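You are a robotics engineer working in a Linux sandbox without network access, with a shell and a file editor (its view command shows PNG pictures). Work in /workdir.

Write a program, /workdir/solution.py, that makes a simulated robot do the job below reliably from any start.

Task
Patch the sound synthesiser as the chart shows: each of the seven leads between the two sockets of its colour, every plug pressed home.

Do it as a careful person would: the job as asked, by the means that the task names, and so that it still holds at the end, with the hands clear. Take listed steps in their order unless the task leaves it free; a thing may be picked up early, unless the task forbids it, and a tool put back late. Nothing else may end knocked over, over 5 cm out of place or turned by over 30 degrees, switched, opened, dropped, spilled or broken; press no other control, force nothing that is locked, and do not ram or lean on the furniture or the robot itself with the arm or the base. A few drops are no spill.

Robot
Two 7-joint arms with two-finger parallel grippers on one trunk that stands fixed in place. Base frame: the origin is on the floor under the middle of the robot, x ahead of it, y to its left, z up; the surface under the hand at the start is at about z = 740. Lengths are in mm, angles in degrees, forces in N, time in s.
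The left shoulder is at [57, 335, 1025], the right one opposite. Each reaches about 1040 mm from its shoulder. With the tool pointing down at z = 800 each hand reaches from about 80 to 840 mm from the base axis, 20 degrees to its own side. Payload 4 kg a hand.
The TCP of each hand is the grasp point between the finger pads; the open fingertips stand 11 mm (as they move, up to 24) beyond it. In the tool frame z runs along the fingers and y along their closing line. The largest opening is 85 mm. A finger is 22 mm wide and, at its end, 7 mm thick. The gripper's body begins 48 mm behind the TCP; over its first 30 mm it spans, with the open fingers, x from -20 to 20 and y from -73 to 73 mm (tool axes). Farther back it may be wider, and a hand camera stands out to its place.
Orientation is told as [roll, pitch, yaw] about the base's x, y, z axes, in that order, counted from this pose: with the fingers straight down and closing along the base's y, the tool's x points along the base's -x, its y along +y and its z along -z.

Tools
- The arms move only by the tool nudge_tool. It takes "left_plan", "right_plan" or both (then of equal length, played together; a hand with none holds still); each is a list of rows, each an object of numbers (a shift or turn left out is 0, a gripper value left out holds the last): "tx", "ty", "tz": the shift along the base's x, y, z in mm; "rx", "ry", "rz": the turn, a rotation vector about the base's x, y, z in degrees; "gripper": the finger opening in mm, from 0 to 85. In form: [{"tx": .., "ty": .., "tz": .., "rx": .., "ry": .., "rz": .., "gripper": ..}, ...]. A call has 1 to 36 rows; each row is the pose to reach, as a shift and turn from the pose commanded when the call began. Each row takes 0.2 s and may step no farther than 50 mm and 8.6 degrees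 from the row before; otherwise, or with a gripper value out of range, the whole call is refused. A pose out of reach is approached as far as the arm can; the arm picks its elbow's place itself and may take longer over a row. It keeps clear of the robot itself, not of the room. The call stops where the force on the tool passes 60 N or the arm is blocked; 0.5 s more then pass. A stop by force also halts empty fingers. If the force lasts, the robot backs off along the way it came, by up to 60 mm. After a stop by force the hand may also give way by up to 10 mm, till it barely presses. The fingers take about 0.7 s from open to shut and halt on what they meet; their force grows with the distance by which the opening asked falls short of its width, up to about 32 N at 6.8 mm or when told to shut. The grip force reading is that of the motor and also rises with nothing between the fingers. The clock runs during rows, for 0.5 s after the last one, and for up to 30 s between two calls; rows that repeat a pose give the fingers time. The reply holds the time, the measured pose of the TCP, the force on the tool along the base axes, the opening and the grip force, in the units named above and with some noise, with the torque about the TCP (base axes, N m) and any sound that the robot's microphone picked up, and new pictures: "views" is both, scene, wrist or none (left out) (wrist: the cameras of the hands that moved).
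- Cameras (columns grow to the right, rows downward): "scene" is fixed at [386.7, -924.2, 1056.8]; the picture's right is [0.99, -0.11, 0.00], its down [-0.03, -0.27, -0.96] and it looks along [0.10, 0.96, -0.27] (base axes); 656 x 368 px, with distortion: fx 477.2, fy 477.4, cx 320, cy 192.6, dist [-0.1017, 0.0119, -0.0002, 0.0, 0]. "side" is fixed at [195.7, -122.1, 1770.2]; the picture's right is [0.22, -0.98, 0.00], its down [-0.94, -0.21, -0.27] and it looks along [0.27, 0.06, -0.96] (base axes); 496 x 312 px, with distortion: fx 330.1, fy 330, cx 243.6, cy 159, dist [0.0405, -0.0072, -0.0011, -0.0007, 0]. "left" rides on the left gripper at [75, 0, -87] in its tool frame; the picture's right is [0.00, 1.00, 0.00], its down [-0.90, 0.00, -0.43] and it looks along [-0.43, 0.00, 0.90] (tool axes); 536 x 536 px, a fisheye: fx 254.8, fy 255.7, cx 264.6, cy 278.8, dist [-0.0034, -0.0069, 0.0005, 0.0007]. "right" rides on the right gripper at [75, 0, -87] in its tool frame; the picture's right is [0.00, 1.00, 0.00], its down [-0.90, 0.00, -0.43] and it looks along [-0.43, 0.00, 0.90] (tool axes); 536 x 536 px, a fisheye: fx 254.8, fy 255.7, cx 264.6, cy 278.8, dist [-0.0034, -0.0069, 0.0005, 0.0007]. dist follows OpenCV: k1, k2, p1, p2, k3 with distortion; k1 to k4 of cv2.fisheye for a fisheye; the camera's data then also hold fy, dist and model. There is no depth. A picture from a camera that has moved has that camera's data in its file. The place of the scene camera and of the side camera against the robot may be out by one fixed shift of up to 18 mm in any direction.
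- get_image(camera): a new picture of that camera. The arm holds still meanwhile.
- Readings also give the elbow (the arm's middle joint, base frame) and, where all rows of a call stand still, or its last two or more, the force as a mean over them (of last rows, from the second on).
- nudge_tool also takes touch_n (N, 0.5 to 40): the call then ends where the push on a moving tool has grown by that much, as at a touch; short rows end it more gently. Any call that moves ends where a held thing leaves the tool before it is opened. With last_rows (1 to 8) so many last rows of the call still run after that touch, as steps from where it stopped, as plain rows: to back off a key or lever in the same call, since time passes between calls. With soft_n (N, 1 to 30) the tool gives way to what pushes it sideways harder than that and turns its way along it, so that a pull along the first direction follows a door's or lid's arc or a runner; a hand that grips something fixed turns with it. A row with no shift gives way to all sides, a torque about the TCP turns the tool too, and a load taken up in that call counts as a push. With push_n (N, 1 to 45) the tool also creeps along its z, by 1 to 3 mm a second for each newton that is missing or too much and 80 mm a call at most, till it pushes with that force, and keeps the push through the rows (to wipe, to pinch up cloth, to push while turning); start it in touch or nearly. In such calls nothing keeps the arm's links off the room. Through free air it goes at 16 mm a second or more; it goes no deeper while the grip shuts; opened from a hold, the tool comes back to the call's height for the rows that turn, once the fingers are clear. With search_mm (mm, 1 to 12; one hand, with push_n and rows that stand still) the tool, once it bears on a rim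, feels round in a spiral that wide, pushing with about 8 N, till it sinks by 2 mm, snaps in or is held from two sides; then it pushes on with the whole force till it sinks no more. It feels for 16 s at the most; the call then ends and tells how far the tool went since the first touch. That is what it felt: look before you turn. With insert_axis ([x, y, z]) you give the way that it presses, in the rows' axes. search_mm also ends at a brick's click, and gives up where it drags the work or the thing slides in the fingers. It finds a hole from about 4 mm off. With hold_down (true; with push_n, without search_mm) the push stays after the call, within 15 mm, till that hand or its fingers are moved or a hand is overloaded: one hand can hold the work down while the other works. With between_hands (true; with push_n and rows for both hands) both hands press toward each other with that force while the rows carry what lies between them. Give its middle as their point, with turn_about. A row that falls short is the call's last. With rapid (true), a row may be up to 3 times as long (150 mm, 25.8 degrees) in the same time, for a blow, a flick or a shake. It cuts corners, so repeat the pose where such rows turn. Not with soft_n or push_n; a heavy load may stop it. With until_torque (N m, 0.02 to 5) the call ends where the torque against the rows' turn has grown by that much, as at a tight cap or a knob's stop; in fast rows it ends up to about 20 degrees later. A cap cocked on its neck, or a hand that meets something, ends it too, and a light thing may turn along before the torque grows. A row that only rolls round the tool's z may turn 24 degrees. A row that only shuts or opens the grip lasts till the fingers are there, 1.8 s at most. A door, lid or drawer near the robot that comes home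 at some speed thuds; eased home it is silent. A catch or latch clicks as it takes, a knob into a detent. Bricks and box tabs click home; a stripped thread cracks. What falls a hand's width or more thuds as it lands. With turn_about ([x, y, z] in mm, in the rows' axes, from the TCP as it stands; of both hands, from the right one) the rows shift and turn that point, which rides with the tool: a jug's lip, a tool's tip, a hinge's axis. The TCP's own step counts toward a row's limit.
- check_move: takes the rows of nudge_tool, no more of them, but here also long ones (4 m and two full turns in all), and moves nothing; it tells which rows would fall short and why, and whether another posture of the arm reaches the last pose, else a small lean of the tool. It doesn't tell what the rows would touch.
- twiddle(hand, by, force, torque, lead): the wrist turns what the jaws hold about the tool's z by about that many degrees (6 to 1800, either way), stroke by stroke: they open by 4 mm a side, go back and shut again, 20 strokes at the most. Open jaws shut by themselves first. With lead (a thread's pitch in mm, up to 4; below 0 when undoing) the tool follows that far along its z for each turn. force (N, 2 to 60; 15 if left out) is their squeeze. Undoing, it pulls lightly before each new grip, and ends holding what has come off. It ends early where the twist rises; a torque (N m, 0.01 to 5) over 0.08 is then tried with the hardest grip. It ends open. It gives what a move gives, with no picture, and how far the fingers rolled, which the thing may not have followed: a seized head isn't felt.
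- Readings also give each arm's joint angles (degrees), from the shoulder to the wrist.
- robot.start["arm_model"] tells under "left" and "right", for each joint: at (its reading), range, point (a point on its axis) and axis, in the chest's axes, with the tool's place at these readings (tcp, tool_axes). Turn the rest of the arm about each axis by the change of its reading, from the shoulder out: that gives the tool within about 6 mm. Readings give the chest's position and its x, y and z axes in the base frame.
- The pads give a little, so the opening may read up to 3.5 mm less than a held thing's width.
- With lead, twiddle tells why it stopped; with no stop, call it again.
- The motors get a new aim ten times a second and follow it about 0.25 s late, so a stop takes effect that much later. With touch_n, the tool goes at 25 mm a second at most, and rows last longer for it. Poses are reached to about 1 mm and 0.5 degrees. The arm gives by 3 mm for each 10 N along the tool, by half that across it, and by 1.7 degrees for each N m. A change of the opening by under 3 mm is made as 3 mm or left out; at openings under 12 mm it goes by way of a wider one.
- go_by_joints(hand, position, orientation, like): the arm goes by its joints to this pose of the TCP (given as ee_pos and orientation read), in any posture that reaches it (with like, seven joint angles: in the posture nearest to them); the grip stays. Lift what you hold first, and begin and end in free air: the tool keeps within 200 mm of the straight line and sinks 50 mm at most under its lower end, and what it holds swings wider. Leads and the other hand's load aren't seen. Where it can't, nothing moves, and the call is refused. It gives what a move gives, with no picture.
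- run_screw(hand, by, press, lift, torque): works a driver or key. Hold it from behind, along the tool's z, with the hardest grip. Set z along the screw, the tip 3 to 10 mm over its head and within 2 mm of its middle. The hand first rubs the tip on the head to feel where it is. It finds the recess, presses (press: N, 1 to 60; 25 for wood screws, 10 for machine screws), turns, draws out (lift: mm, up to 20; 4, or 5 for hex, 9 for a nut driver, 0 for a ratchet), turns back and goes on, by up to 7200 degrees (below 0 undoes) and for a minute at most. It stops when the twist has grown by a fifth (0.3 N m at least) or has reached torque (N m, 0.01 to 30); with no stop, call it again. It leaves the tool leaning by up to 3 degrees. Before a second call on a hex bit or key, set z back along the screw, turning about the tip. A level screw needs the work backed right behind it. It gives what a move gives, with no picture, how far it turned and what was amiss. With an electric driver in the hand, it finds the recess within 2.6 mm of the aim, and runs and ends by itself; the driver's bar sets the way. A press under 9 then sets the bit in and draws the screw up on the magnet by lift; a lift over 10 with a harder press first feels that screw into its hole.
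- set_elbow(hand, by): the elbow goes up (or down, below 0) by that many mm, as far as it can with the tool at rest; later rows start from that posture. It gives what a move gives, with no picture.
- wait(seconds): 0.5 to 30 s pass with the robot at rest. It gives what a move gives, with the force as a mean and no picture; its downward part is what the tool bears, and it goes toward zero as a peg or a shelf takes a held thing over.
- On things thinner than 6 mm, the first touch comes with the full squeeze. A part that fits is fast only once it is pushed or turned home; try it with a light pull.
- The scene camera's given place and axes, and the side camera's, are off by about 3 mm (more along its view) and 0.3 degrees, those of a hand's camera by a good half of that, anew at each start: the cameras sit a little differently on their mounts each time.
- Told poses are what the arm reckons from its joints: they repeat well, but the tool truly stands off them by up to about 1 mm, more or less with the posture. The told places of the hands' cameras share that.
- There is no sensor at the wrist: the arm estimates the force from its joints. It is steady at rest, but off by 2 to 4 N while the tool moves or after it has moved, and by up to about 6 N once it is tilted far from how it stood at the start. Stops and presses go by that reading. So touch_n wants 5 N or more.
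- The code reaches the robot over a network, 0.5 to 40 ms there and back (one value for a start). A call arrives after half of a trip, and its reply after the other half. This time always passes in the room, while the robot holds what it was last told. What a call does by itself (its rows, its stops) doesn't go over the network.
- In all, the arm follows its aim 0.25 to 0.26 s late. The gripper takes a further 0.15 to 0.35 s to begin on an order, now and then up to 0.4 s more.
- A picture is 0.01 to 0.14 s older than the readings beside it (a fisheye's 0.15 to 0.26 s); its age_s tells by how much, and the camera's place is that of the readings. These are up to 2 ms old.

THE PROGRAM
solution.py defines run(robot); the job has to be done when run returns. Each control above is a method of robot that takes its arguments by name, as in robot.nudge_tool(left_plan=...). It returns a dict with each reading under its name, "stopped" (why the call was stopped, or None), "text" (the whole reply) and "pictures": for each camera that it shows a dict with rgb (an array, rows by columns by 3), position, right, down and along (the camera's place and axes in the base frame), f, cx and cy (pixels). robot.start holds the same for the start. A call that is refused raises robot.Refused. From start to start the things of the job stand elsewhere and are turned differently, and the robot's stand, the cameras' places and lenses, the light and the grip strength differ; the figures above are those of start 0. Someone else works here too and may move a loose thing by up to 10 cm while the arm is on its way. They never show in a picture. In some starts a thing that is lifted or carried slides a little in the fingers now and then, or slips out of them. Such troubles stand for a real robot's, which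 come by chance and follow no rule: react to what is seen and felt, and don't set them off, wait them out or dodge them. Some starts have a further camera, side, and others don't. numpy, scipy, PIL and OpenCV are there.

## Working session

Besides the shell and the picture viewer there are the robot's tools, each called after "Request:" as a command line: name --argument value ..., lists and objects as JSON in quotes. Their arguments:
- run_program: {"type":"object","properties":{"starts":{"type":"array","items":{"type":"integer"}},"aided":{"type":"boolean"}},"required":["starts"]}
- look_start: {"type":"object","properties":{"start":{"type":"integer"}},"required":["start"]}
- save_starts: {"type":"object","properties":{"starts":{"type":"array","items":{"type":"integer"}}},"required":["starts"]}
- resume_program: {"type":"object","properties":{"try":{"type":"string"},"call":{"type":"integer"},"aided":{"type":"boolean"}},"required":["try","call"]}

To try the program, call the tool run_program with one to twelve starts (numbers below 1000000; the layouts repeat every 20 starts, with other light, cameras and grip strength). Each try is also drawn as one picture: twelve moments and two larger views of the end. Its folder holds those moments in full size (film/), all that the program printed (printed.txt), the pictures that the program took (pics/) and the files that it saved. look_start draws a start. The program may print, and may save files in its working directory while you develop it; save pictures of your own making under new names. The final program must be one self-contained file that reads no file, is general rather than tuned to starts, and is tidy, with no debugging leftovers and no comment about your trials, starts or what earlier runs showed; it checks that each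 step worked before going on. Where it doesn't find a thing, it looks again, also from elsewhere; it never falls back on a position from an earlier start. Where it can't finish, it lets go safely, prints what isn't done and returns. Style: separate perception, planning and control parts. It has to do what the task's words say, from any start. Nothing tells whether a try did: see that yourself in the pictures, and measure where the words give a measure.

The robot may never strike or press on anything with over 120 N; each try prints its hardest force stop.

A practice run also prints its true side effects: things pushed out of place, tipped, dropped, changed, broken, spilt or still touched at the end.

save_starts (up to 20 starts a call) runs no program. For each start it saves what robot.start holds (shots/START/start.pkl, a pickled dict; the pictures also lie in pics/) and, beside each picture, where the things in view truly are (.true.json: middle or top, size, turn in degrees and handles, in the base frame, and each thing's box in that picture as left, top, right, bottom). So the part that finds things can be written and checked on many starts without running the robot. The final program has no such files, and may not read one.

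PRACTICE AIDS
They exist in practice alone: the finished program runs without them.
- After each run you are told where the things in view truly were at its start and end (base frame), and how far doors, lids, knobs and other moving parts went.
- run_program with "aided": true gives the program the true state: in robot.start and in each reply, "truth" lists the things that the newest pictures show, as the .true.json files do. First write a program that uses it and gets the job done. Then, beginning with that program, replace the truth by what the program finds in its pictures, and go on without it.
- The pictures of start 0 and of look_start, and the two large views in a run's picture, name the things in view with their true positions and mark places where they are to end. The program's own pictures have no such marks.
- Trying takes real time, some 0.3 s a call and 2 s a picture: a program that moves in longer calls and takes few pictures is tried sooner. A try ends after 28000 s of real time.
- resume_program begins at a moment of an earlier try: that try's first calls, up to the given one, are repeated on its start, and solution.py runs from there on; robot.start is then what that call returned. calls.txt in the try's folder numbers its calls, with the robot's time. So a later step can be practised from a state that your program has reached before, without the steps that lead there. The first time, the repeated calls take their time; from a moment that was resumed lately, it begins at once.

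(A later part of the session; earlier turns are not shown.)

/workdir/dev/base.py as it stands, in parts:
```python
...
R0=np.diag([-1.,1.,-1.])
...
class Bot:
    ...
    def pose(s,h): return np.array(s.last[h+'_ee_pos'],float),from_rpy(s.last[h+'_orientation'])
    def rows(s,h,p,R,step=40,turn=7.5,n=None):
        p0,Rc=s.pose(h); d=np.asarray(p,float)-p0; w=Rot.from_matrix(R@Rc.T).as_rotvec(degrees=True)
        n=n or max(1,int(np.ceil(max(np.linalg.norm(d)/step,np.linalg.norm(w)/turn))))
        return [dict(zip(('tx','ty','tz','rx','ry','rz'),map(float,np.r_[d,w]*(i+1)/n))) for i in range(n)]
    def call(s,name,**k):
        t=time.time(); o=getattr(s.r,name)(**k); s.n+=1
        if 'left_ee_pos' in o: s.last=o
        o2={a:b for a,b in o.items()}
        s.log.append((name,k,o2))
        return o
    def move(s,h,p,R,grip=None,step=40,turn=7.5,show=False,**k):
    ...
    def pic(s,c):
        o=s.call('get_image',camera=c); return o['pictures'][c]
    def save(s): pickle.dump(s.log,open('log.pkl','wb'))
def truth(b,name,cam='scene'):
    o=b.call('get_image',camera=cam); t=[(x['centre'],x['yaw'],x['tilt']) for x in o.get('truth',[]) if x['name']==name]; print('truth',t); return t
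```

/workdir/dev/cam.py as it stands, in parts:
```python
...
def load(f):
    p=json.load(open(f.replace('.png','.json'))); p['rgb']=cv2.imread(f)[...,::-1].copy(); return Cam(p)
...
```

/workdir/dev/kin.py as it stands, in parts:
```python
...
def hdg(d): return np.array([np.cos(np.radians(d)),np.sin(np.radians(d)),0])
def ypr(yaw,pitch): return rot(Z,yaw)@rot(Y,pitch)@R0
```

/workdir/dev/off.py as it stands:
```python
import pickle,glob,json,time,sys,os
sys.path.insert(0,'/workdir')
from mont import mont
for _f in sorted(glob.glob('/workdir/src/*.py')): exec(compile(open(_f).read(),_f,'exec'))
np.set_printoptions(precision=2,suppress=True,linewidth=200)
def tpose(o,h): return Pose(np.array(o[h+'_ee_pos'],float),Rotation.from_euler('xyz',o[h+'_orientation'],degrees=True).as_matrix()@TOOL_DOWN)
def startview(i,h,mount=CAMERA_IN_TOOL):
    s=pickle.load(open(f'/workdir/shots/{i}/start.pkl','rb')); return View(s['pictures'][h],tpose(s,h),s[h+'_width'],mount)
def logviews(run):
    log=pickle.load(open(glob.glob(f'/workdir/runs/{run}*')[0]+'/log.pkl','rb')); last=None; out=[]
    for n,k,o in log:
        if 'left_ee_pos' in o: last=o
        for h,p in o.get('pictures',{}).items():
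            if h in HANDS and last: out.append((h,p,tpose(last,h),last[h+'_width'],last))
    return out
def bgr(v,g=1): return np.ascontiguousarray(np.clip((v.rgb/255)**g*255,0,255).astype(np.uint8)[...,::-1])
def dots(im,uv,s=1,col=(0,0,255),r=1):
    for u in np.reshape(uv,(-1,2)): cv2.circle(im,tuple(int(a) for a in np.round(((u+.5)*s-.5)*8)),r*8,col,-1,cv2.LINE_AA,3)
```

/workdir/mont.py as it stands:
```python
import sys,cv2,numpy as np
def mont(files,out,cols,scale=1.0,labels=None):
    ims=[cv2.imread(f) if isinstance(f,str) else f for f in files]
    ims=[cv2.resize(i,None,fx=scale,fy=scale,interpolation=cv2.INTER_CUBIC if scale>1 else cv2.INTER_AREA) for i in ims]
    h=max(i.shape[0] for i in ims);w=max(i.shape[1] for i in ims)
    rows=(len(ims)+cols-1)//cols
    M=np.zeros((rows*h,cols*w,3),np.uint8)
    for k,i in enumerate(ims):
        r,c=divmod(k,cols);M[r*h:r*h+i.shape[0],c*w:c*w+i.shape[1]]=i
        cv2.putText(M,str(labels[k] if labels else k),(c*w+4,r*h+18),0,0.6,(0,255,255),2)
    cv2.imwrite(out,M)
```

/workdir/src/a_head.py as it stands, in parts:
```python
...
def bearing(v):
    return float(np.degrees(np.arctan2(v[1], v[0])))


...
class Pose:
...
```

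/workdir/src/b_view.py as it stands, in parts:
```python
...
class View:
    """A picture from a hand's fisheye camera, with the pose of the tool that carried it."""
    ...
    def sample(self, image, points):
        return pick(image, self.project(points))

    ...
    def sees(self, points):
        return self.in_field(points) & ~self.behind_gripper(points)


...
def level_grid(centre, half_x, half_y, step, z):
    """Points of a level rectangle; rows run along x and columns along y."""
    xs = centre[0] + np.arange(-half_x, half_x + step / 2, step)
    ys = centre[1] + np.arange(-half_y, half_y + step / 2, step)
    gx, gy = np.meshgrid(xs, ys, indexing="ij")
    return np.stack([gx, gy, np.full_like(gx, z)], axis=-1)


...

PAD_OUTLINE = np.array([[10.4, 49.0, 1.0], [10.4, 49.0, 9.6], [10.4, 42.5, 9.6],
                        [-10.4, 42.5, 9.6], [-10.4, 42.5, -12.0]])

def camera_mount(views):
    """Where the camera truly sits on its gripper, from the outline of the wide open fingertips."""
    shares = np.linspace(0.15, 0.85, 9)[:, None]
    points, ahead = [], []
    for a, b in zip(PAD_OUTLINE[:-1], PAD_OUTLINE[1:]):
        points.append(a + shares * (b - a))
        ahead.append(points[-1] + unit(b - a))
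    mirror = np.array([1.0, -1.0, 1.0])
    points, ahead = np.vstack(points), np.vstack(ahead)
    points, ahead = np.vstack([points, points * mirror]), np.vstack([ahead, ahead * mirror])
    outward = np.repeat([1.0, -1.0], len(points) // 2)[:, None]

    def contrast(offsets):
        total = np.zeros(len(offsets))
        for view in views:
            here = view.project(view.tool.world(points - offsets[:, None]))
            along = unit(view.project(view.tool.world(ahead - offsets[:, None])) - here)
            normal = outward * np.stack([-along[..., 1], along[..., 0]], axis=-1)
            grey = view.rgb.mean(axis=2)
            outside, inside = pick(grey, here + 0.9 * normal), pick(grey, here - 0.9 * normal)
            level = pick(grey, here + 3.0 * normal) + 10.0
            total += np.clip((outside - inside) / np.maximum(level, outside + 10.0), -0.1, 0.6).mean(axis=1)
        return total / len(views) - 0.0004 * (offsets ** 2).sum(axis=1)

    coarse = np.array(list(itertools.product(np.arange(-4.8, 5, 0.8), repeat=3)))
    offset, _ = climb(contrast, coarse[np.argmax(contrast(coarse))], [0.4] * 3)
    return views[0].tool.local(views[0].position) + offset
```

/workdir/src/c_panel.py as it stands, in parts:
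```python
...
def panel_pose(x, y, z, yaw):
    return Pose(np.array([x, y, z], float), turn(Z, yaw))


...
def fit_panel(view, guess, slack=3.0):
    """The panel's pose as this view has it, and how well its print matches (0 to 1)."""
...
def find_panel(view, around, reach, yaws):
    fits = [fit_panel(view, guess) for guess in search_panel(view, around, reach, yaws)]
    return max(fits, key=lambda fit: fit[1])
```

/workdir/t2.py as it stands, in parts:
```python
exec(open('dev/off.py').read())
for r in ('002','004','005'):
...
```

```bash
cd /workdir; python3 - <<'E'
s=open('src/b_view.py').read()
a=s.index('PAD_OUTLINE = '); b=s.index('def camera_mount')
s=s[:a]+'''PAD_OUTLINE = np.array([[9.0, 50.76, 1.0], [9.0, 50.76, 10.8], [9.0, 42.5, 10.8],
                        [-10.33, 42.5, 10.7], [-10.33, 42.5, -12.0]])


'''+s[b:]
s=s.replace("np.linspace(0.15, 0.85, 9)","np.linspace(0.2, 0.8, 7)").replace("np.arange(-4.8, 5, 0.8), repeat=3)","*[np.arange(-span, span + 0.1, 0.8) for span in (4.8, 4.8, 8.0)])").replace("0.0004 * (offsets ** 2)","0.0002 * (offsets ** 2)")
s=s.replace("            grey = view.rgb.mean(axis=2)\n","            grey = view.rgb.mean(axis=2)\n")
open('src/b_view.py','w').write(s)
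E
cat > t.py <<'E'
exec(open('dev/off.py').read())
V=[startview(i,h) for i in range(20) for h in HANDS]
o=np.array([camera_mount([v])-CAMERA_IN_TOOL for v in V]); print((o-np.load('dev/off40.npy')).T)
for r in ('002','005'):
  for h,p,T,w,_ in logviews(r):
    m=CAMERA_IN_TOOL+o[HANDS.index(h)]; v=View(p,T,w,m)
    P,q=fit_panel(v,panel_pose(561,-69,785,-.9)); print(r,h,P.p,round(bearing(P.R[:,0]),2),round(q,2), camera_mount([v])-m if w>85 else '')
E
python3 t.py
cat > dev/e5.py <<'E'
def brief(o,h):
    print('   ',o['time'],o[h+'_ee_pos'],o[h+'_orientation'],o[h+'_contact_force'],o[h+'_width'],(o['stopped'] or '')[:60],{k:v for k,v in o.items() if not k.startswith(('left_','right_','chest','text','truth','pictures','time','stopped','right joints','left joints'))},o.get(h+'_mean force'))
def run(robot):
    b=Bot(robot)
    try:
        tl=ypr(-15,-35).T@(np.array([567,65,788])-[553.6,69,833.7])
        S=np.array([563.1,66,785]); R=ypr(-15,-35); F=hdg(-15); L=hdg(75)
        b.move('right',[530,-120,900],ypr(30,-35))
        b.move('left',S+[0,0,8]-R@tl,R); b.pic('left')
        for f,l,t in [(0,0,0),(1,0,0),(2,0,0),(3,0,0),(-1,0,0),(-2,0,0),(-3,0,0),(0,1,0),(0,2,0),(0,-1,0),(0,-2,0)]:
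            R=ypr(-15,-35+t); P=S+f*F+l*L-R@tl
            b.call('nudge_tool',left_plan=b.rows('left',P+[0,0,3],R)*2)
            p0=b.pose('left')[0]
            o=b.call('nudge_tool',left_plan=b.rows('left',P+[0,0,-7],R,n=3),touch_n=6)
            p=b.pose('left')[0]; print(f,l,t,'start',np.round([(p0-P)@F+f,(p0-P)@L+l],1),'end',np.round([(p-P)@F+f,(p-P)@L+l,(p-P)[2]],1),o['left_contact_force'],bool(o['stopped']),o.get('heard'),o['time'])
            b.call('nudge_tool',left_plan=b.rows('left',np.r_[p[:2],P[2]+3],R,n=1))
        truth(b,'blue plug'); b.pic('left')
    finally: b.save()
E
cat src/*.py dev/base.py dev/kin.py dev/e5.py > solution.py
```

```text
[[ 0.01 -0.06 -0.04 -0.08  0.12 -0.03  0.02 -0.    0.01 -0.08  0.02 -0.01  0.01  0.02 -0.05 -0.04 -0.02  0.03  0.07 -0.01  0.1   0.01  0.1   0.02 -0.03  0.03 -0.09  0.05  0.08  0.07  0.03 -0.03
   0.03 -0.   -0.08  0.02  0.02 -0.02  0.01  0.03]
 [ 0.03 -0.01 -0.01 -0.06 -0.02  0.02  0.01  0.01 -0.04 -0.01 -0.01 -0.   -0.03  0.02 -0.01 -0.04  0.07 -0.03  0.02 -0.06  0.02 -0.   -0.03 -0.02  0.02 -0.04 -0.02 -0.04  0.01 -0.03 -0.05  0.01
   0.01  0.04  0.03  0.    0.04  0.   -0.    0.02]
 [-0.06  0.03 -0.06  0.03 -0.12 -0.07 -0.06  0.03 -0.07  0.08  0.17 -0.07 -0.15 -0.09 -0.04  0.08  0.06  0.01 -0.03  0.04 -0.16 -0.12 -0.21 -0.04 -0.   -0.04  0.13 -0.02 -0.08 -0.05 -0.16 -0.13
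   0.02 -0.1   0.06  0.1  -0.01 -0.13 -0.05 -0.05]]
002 right [560.7  -68.18 784.92] -0.9 1.0 [ 0.15 -0.   -0.05]
002 right [560.64 -67.78 784.4 ] -0.81 1.0 [ 0.   -0.1   0.15]
002 right [562.58 -69.19 784.31] -1.05 1.0 [ 0.25 -0.2   0.05]
002 right [561.02 -68.22 785.36] -0.87 1.0 [ 0.15 -0.    0.15]
002 right [561.43 -68.7  783.88] -1.06 1.0 [0.3  0.05 0.15]
002 right [560.9  -68.64 784.27] -0.9 0.99 
002 left [561.95 -66.08 788.32] -0.36 0.92 [ 0.15 -0.05  0.  ]
002 left [561.29 -67.29 786.28] -0.84 0.91 [-0.1   0.05 -0.  ]
002 left [561.34 -66.86 786.9 ] -0.84 0.92 [0.1  0.15 0.05]
002 left [561.33 -66.83 786.76] -0.79 0.93 [0.1  0.2  0.05]
005 left [560.58 -66.87 784.56] -1.04 0.99 
005 left [561.51 -67.03 784.54] -1.05 0.98 
005 left [560.97 -66.58 784.89] -1.2 0.95 
005 right [561.62 -68.12 784.34] -0.9 0.99 
```

Request:
resume_program --try "004_start0" --call 32 --aided true

```text
start 0: the program ran to its end; ended at 65 s after 38 calls; force stops 0; side effects: blue patch a is still touched; blue patch b is still touched; picture: runs/006_start0/film.png
truly, at the start (base frame, mm): red patch lead middle [713.0, 309.0, 742.0]; red plug middle [663.0, 217.0, 746.0], turned 163.0 degrees; red plug middle [703.0, 205.0, 746.0], turned -17.0 degrees; yellow patch lead middle [485.0, -284.0, 742.0]; yellow plug middle [406.0, -216.0, 746.0], turned -142.0 degrees; yellow plug middle [439.0, -191.0, 746.0], turned -142.0 degrees; green patch lead middle [504.0, 291.0, 742.0]; green plug middle [437.0, 211.0, 746.0], turned -28.0 degrees; green plug middle [474.0, 191.0, 746.0], turned -29.0 degrees; blue patch lead middle [586.0, -404.0, 742.0]; blue plug middle [597.0, -300.0, 746.0], turned -18.0 degrees; blue plug middle [637.0, -313.0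, 746.0], turned -18.0 degrees; orange patch lead middle [368.0, -31.0, 742.0]; orange plug middle [386.0, 72.0, 746.0], turned -22.0 degrees; orange plug middle [425.0, 56.0, 746.0], turned -22.0 degrees; purple patch lead middle [587.0, 324.0, 742.0]
truly, at the end (base frame, mm): red patch lead middle [713.0, 309.0, 742.0]; red plug middle [663.0, 217.0, 746.0], turned 163.0 degrees; red plug middle [703.0, 205.0, 746.0], turned -17.0 degrees; yellow patch lead middle [485.0, -284.0, 742.0]; yellow plug middle [406.0, -216.0, 746.0], turned -142.0 degrees; yellow plug middle [439.0, -191.0, 746.0], turned -142.0 degrees; green patch lead middle [504.0, 291.0, 742.0]; green plug middle [437.0, 211.0, 746.0], turned -28.0 degrees; green plug middle [474.0, 191.0, 746.0], turned -29.0 degrees; blue patch lead middle [589.0, -41.0, 867.0]; blue plug middle [546.0, -110.0, 882.0], turned 31.0 degrees; blue plug middle [563.0, 64.0, 812.0], turned 174.0 degrees; orange patch lead middle [368.0, -31.0, 742.0]; orange plug middle [386.0, 72.0, 746.0], turned -22.0 degrees; orange plug middle [425.0, 56.0, 746.0], turned -22.0 degrees; purple patch lead middle [587.0, 324.0, 742.0]
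1 t 30.5 right pos [ 530.8 -119.4  900.4] err [0.8 0.6 0.4] 0.3 F [-2.8, 0.0, -0.7] w 11.2 31.9 J [13.6, 23.2, -9.3, 122.7, 81.6, -1.6, 107.1] 
2 t 32.1 left pos [549.8  70.3 838.4] err [ 0.1  0.3 -0.3] 0.4 F [-0.4, 1.7, 0.0] w 11.2 31.9 J [4.3, 43.4, -43.0, 117.2, 107.1, 37.5, 67.7] 
0 0 0 start [-0.3  0.1] end [ 0.4  1.5 -4.2] [-0.3, 1.9, 1.3] True None 34.5
1 0 0 start [0.9 0.5] end [ 1.2  0.7 -1.6] [-1.7, 1.7, -0.7] True None 37.7
2 0 0 start [1.8 0.3] end [ 1.9 -0.5 -0.7] [-0.4, 1.2, 0.3] True None 40.6
3 0 0 start [ 2.7 -0.2] end [ 2.9 -0.5 -0.2] [-0.6, 2.4, 0.6] True None 43.5
-1 0 0 start [-1.2 -0.7] end [ 0.6  1.4 -4.1] [1.6, 2.1, 3.7] False None 46.3
-2 0 0 start [-2.2  0.1] end [-1.2  0.2 -0.5] [0.9, 1.7, -0.8] True None 49.2
-3 0 0 start [-2.9  0.1] end [-2.9  0.  -0.3] [-0.8, 1.3, -0.3] True None 52.1
0 1 0 start [-0.7  0.7] end [ 0.4  0.9 -3.8] [-0.2, 2.6, 0.9] True None 55.3
0 2 0 start [0.4 2.9] end [ 0.2  1.1 -4.3] [0.7, 1.7, 3.6] False None 58.1
0 -1 0 start [ 0.2 -0.9] end [ 0.8 -0.6 -0.4] [0.1, 2.0, -0.1] True None 61.1
0 -2 0 start [ 0.1 -1.9] end [ 0.7 -1.8 -0.5] [-0.4, 1.4, -0.3] True None 64.0
truth [([546.0, -110.0, 882.0], 31.0, 1), ([563.0, 64.0, 812.0], 174.0, 3)]
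```

```bash
cd /workdir; cat > dev/e6.py <<'E'
def both(b,L,R_,grip=None):
    n=max(len(b.rows('left',*L,step=48,turn=8.3)),len(b.rows('right',*R_,step=48,turn=8.3)))
    return b.call('nudge_tool',left_plan=b.rows('left',*L,n=n),right_plan=b.rows('right',*R_,n=n))
def run(robot):
    b=Bot(robot); s=robot.start
    try:
        v=View(s['pictures']['right'],Pose(*b.pose('right')),85); v=View(s['pictures']['right'],Pose(*b.pose('right')),85,camera_mount([v]))
        P,q=find_panel(v,(520,-50),200,np.arange(-30,31,2.5)); c=P.p
        both(b,(c+[-70,300,190],R0),(c+[-70,-300,190],R0)); b.pic('left'); b.pic('right')
        both(b,(c+[130,300,230],R0),(c+[130,-300,230],R0)); b.pic('left'); b.pic('right')
        both(b,(c+[-50,120,220],ypr(-10,-35)),(c+[-90,-100,150],R0)); b.pic('left'); b.pic('right')
    finally: b.save()
E
cat src/*.py dev/base.py dev/kin.py dev/e6.py > solution.py
```

```text
(no output)
```

Request:
run_program --starts '[1,2,4,5,7,8]' --aided true

```text
start 1: the program ran to its end; ended at 7 s after 9 calls; force stops 0; side effects: none; picture: runs/007_start1/film.png
truly, at the start (base frame, mm): red patch lead middle [561.0, 233.0, 742.0]; red plug middle [520.0, 138.0, 746.0], turned 169.0 degrees; red plug middle [561.0, 129.0, 746.0], turned -11.0 degrees; yellow patch lead middle [394.0, -481.0, 742.0]; yellow plug middle [394.0, -376.0, 746.0], turned 168.0 degrees; yellow plug middle [436.0, -385.0, 746.0], turned 168.0 degrees; green patch lead middle [336.0, 207.0, 742.0]; green plug middle [260.0, 136.0, 746.0], turned -37.0 degrees; green plug middle [294.0, 112.0, 746.0], turned -37.0 degrees; blue patch lead middle [566.0, -419.0, 742.0]; blue plug middle [497.0, -341.0, 746.0], turned 30.0 degrees; blue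 plug middle [533.0, -320.0, 746.0], turned 30.0 degrees; orange patch lead middle [301.0, -72.0, 742.0]; orange plug middle [254.0, 22.0, 746.0], turned -165.0 degrees; orange plug middle [295.0, 32.0, 746.0], turned -165.0 degrees; purple patch lead middle [416.0, 264.0, 743.0]
truly, at the end (base frame, mm): red patch lead middle [561.0, 233.0, 742.0]; red plug middle [520.0, 138.0, 746.0], turned 169.0 degrees; red plug middle [561.0, 129.0, 746.0], turned -11.0 degrees; yellow patch lead middle [394.0, -481.0, 742.0]; yellow plug middle [394.0, -376.0, 746.0], turned 168.0 degrees; yellow plug middle [436.0, -385.0, 746.0], turned 168.0 degrees; green patch lead middle [336.0, 207.0, 742.0]; green plug middle [260.0, 136.0, 746.0], turned -37.0 degrees; green plug middle [294.0, 112.0, 746.0], turned -37.0 degrees; blue patch lead middle [566.0, -419.0, 742.0]; blue plug middle [497.0, -341.0, 746.0], turned 30.0 degrees; blue plug middle [533.0, -320.0, 746.0], turned 30.0 degrees; orange patch lead middle [301.0, -72.0, 742.0]; orange plug middle [254.0, 22.0, 746.0], turned -165.0 degrees; orange plug middle [295.0, 32.0, 746.0], turned -165.0 degrees; purple patch lead middle [416.0, 264.0, 743.0]

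start 2: the program ran to its end; ended at 10 s after 9 calls; force stops 0; side effects: none; picture: runs/007_start2/film.png
truly, at the start (base frame, mm): red patch lead middle [631.0, 322.0, 742.0]; red plug middle [608.0, 220.0, 746.0], turned 179.0 degrees; red plug middle [650.0, 220.0, 746.0], turned -1.0 degrees; yellow patch lead middle [453.0, -277.0, 742.0]; yellow plug middle [456.0, -172.0, 746.0], turned 167.0 degrees; yellow plug middle [497.0, -182.0, 746.0], turned 166.0 degrees; green patch lead middle [465.0, 334.0, 742.0]; green plug middle [447.0, 231.0, 746.0], turned 1.0 degrees; green plug middle [489.0, 232.0, 746.0], turned 1.0 degrees; blue patch lead middle [715.0, -417.0, 742.0]; blue plug middle [660.0, -328.0, 746.0], turned 20.0 degrees; blue plug middle [699.0, -314.0, 746.0], turned 20.0 degrees; orange patch lead middle [443.0, 7.0, 742.0]; orange plug middle [459.0, 111.0, 746.0], turned 159.0 degrees; orange plug middle [498.0, 96.0, 746.0], turned 160.0 degrees; purple patch lead middle [543.0, 287.0, 742.0]
truly, at the end (base frame, mm): red patch lead middle [631.0, 322.0, 742.0]; red plug middle [608.0, 220.0, 746.0], turned 179.0 degrees; red plug middle [650.0, 220.0, 746.0], turned -1.0 degrees; yellow patch lead middle [453.0, -277.0, 742.0]; yellow plug middle [456.0, -172.0, 746.0], turned 167.0 degrees; yellow plug middle [497.0, -182.0, 746.0], turned 166.0 degrees; green patch lead middle [465.0, 334.0, 742.0]; green plug middle [447.0, 231.0, 746.0], turned 1.0 degrees; green plug middle [489.0, 232.0, 746.0], turned 1.0 degrees; blue patch lead middle [715.0, -417.0, 742.0]; blue plug middle [660.0, -328.0, 746.0], turned 20.0 degrees; blue plug middle [699.0, -314.0, 746.0], turned 20.0 degrees; orange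 patch lead middle [443.0, 7.0, 742.0]; orange plug middle [459.0, 111.0, 746.0], turned 159.0 degrees; orange plug middle [498.0, 96.0, 746.0], turned 160.0 degrees; purple patch lead middle [543.0, 287.0, 742.0]

start 4: the program ran to its end; ended at 9 s after 9 calls; force stops 0; side effects: none; picture: runs/007_start4/film.png
truly, at the start (base frame, mm): red patch lead middle [604.0, 302.0, 742.0]; red plug middle [551.0, 213.0, 746.0], turned 161.0 degrees; red plug middle [590.0, 199.0, 746.0], turned -19.0 degrees; yellow patch lead middle [416.0, -405.0, 742.0]; yellow plug middle [418.0, -296.0, 746.0], turned -4.0 degrees; yellow plug middle [451.0, -313.0, 746.0], turned 171.0 degrees; green patch lead middle [354.0, 286.0, 742.0]; green plug middle [331.0, 184.0, 746.0], turned -1.0 degrees; green plug middle [373.0, 184.0, 746.0], turned -1.0 degrees; blue patch lead middle [513.0, -398.0, 742.0]; blue plug middle [507.0, -294.0, 746.0], turned -6.0 degrees; blue plug middle [548.0, -300.0, 746.0], turned -11.0 degrees; orange patch lead middle [304.0, -133.0, 742.0]; orange plug middle [303.0, -29.0, 746.0], turned 169.0 degrees; orange plug middle [344.0, -37.0, 746.0], turned 169.0 degrees; purple patch lead middle [498.0, 277.0, 742.0]
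truly, at the end (base frame, mm): red patch lead middle [604.0, 302.0, 742.0]; red plug middle [551.0, 213.0, 746.0], turned 161.0 degrees; red plug middle [590.0, 199.0, 746.0], turned -19.0 degrees; yellow patch lead middle [416.0, -405.0, 742.0]; yellow plug middle [418.0, -296.0, 746.0], turned -4.0 degrees; yellow plug middle [451.0, -313.0, 746.0], turned 171.0 degrees; green patch lead middle [354.0, 286.0, 742.0]; green plug middle [331.0, 184.0, 746.0], turned -1.0 degrees; green plug middle [373.0, 184.0, 746.0], turned -1.0 degrees; blue patch lead middle [513.0, -398.0, 742.0]; blue plug middle [507.0, -294.0, 746.0], turned -6.0 degrees; blue plug middle [548.0, -300.0, 746.0], turned -11.0 degrees; orange patch lead middle [304.0, -133.0, 742.0]; orange plug middle [303.0, -29.0, 746.0], turned 169.0 degrees; orange plug middle [344.0, -37.0, 746.0], turned 169.0 degrees; purple patch lead middle [498.0, 277.0, 742.0]

start 5: the program ran to its end; ended at 7 s after 9 calls; force stops 0; side effects: none; picture: runs/007_start5/film.png
truly, at the start (base frame, mm): red patch lead middle [480.0, 235.0, 743.0]; red plug middle [532.0, 140.0, 746.0], turned 73.0 degrees; red plug middle [563.0, 175.0, 746.0], turned 132.0 degrees; yellow patch lead middle [417.0, -344.0, 742.0]; yellow plug middle [355.0, -261.0, 746.0], turned -155.0 degrees; yellow plug middle [393.0, -243.0, 746.0], turned -155.0 degrees; green patch lead middle [312.0, 262.0, 742.0]; green plug middle [278.0, 164.0, 746.0], turned -7.0 degrees; green plug middle [320.0, 158.0, 746.0], turned -7.0 degrees; blue patch lead middle [589.0, -440.0, 742.0]; blue plug middle [557.0, -341.0, 746.0], turned 6.0 degrees; blue plug middle [599.0, -336.0, 746.0], turned 6.0 degrees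; orange patch lead middle [379.0, -184.0, 742.0]; orange plug middle [354.0, -108.0, 746.0], turned -141.0 degrees; orange plug middle [386.0, -82.0, 746.0], turned 40.0 degrees; purple patch lead middle [495.0, 222.0, 744.0]
truly, at the end (base frame, mm): red patch lead middle [480.0, 235.0, 743.0]; red plug middle [532.0, 140.0, 746.0], turned 73.0 degrees; red plug middle [563.0, 175.0, 746.0], turned 132.0 degrees; yellow patch lead middle [417.0, -344.0, 742.0]; yellow plug middle [355.0, -261.0, 746.0], turned -155.0 degrees; yellow plug middle [393.0, -243.0, 746.0], turned -155.0 degrees; green patch lead middle [312.0, 262.0, 742.0]; green plug middle [278.0, 164.0, 746.0], turned -7.0 degrees; green plug middle [320.0, 158.0, 746.0], turned -7.0 degrees; blue patch lead middle [589.0, -440.0, 742.0]; blue plug middle [557.0, -341.0, 746.0], turned 6.0 degrees; blue plug middle [599.0, -336.0, 746.0], turned 6.0 degrees; orange patch lead middle [379.0, -184.0, 742.0]; orange plug middle [354.0, -108.0, 746.0], turned -141.0 degrees; orange plug middle [386.0, -82.0, 746.0], turned 40.0 degrees; purple patch lead middle [495.0, 222.0, 744.0]

start 7: the program ran to its end; ended at 8 s after 9 calls; force stops 0; side effects: none; picture: runs/007_start7/film.png
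truly, at the start (base frame, mm): red patch lead middle [632.0, 403.0, 742.0]; red plug middle [579.0, 314.0, 746.0], turned 161.0 degrees; red plug middle [619.0, 300.0, 746.0], turned -19.0 degrees; yellow patch lead middle [402.0, -215.0, 743.0]; yellow plug middle [371.0, -115.0, 746.0], turned -178.0 degrees; yellow plug middle [413.0, -114.0, 746.0], turned 1.0 degrees; green patch lead middle [357.0, 371.0, 743.0]; green plug middle [363.0, 270.0, 746.0], turned 167.0 degrees; green plug middle [404.0, 274.0, 746.0], turned -163.0 degrees; blue patch lead middle [556.0, -329.0, 742.0]; blue plug middle [556.0, -225.0, 746.0], turned -12.0 degrees; blue plug middle [597.0, -233.0, 746.0], turned -12.0 degrees; orange patch lead middle [370.0, -39.0, 742.0]; orange plug middle [331.0, 60.0, 746.0], turned -178.0 degrees; orange plug middle [372.0, 62.0, 746.0], turned 3.0 degrees; purple patch lead middle [363.0, 286.0, 742.0]
truly, at the end (base frame, mm): red patch lead middle [632.0, 403.0, 742.0]; red plug middle [579.0, 314.0, 746.0], turned 161.0 degrees; red plug middle [619.0, 300.0, 746.0], turned -19.0 degrees; yellow patch lead middle [402.0, -215.0, 743.0]; yellow plug middle [371.0, -115.0, 746.0], turned -178.0 degrees; yellow plug middle [413.0, -114.0, 746.0], turned 1.0 degrees; green patch lead middle [357.0, 371.0, 743.0]; green plug middle [363.0, 270.0, 746.0], turned 167.0 degrees; green plug middle [404.0, 274.0, 746.0], turned -163.0 degrees; blue patch lead middle [556.0, -329.0, 742.0]; blue plug middle [556.0, -225.0, 746.0], turned -12.0 degrees; blue plug middle [597.0, -233.0, 746.0], turned -12.0 degrees; orange patch lead middle [370.0, -39.0, 742.0]; orange plug middle [331.0, 60.0, 746.0], turned -178.0 degrees; orange plug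 middle [372.0, 62.0, 746.0], turned 3.0 degrees; purple patch lead middle [363.0, 286.0, 742.0]

start 8: the program ran to its end; ended at 6 s after 9 calls; force stops 0; side effects: none; picture: runs/007_start8/film.png
truly, at the start (base frame, mm): red patch lead middle [619.0, 353.0, 742.0]; red plug middle [573.0, 260.0, 746.0], turned 165.0 degrees; red plug middle [613.0, 249.0, 746.0], turned -15.0 degrees; yellow patch lead middle [368.0, -247.0, 746.0]; yellow plug middle [369.0, -143.0, 746.0], turned 164.0 degrees; yellow plug middle [410.0, -153.0, 746.0], turned -13.0 degrees; green patch lead middle [387.0, 344.0, 742.0]; green plug middle [394.0, 241.0, 746.0], turned 16.0 degrees; green plug middle [434.0, 252.0, 746.0], turned 15.0 degrees; blue patch lead middle [534.0, -348.0, 742.0]; blue plug middle [568.0, -250.0, 746.0], turned -31.0 degrees; blue plug middle [604.0, -271.0, 746.0], turned -31.0 degrees; orange patch lead middle [389.0, -94.0, 742.0]; orange plug middle [366.0, -16.0, 746.0], turned -165.0 degrees; orange plug middle [406.0, -5.0, 746.0], turned -165.0 degrees; purple patch lead middle [523.0, 366.0, 742.0]
truly, at the end (base frame, mm): red patch lead middle [619.0, 353.0, 742.0]; red plug middle [573.0, 260.0, 746.0], turned 165.0 degrees; red plug middle [613.0, 249.0, 746.0], turned -15.0 degrees; yellow patch lead middle [368.0, -247.0, 746.0]; yellow plug middle [369.0, -143.0, 746.0], turned 164.0 degrees; yellow plug middle [410.0, -153.0, 746.0], turned -13.0 degrees; green patch lead middle [387.0, 344.0, 742.0]; green plug middle [394.0, 241.0, 746.0], turned 16.0 degrees; green plug middle [434.0, 252.0, 746.0], turned 15.0 degrees; blue patch lead middle [534.0, -348.0, 742.0]; blue plug middle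 [568.0, -250.0, 746.0], turned -31.0 degrees; blue plug middle [604.0, -271.0, 746.0], turned -31.0 degrees; orange patch lead middle [389.0, -94.0, 742.0]; orange plug middle [366.0, -16.0, 746.0], turned -165.0 degrees; orange plug middle [406.0, -5.0, 746.0], turned -165.0 degrees; purple patch lead middle [523.0, 366.0, 742.0]
```

```bash
cd /workdir; ls -l --time-style=full-iso runs/*/film.png runs/*/log.pkl | cut -c30-
```

```text
6584 1970-01-01 00:00:00.000000000 +0000 runs/002_start0/film.png
0212 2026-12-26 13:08:55.870958003 +0000 runs/002_start0/log.pkl
0757 1970-01-01 00:00:00.000000000 +0000 runs/003_start0/film.png
1592 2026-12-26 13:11:47.662965249 +0000 runs/003_start0/log.pkl
3136 1970-01-01 00:00:00.000000000 +0000 runs/004_start0/film.png
8941 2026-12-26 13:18:37.490982535 +0000 runs/004_start0/log.pkl
6432 1970-01-01 00:00:00.000000000 +0000 runs/005_start0/film.png
6240 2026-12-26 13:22:04.114991250 +0000 runs/005_start0/log.pkl
0606 1970-01-01 00:00:00.000000000 +0000 runs/006_start0/film.png
5221 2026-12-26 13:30:51.809344156 +0000 runs/006_start0/log.pkl
7467 1970-01-01 00:00:00.000000000 +0000 runs/007_start1/film.png
7352 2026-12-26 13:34:19.431022264 +0000 runs/007_start1/log.pkl
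0677 1970-01-01 00:00:00.000000000 +0000 runs/007_start2/film.png
8086 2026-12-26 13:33:33.957933754 +0000 runs/007_start2/log.pkl
6053 1970-01-01 00:00:00.000000000 +0000 runs/007_start4/film.png
7480 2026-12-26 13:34:25.660884155 +0000 runs/007_start4/log.pkl
9021 1970-01-01 00:00:00.000000000 +0000 runs/007_start5/film.png
7200 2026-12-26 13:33:35.467020410 +0000 runs/007_start5/log.pkl
8052 1970-01-01 00:00:00.000000000 +0000 runs/007_start7/film.png
7339 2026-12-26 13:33:35.183020398 +0000 runs/007_start7/log.pkl
6255 1970-01-01 00:00:00.000000000 +0000 runs/007_start8/film.png
7195 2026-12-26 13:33:31.679249024 +0000 runs/007_start8/log.pkl
```

```bash
cd /workdir; cat >> dev/off.py <<'E'
def runviews(run):
    d=glob.glob(f'/workdir/runs/{run}*')[0]; i=int(d.split('start')[-1])
    M={}
    for h in HANDS:
        if os.path.exists(f'/workdir/shots/{i}/start.pkl'): M[h]=camera_mount([startview(i,h)])
    return [(h,View(p,T,w,M[h]),o) for h,p,T,w,o in logviews(run)]
E
cat > t.py <<'E'
exec(open('dev/off.py').read())
ims=[];ch=[]
for i in (4,5,7,8):
    V=runviews(f'007_start{i}')
    for k in (0,1):
        v=V[k][1]; G=level_grid(v.position+[40,0,0],230,230,1,745)[::-1,::-1]
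        ims.append(np.clip(v.sample(v.rgb,G)*(0.5+0.5*v.sees(G))[...,None],0,255).astype(np.uint8)[...,::-1])
    ch.append(bgr(V[4][1]))
mont(ims,'v/a.png',4,1.08); mont(ch,'v/b.png',4,.93)
E
python3 t.py
```

```text
(no output)
```

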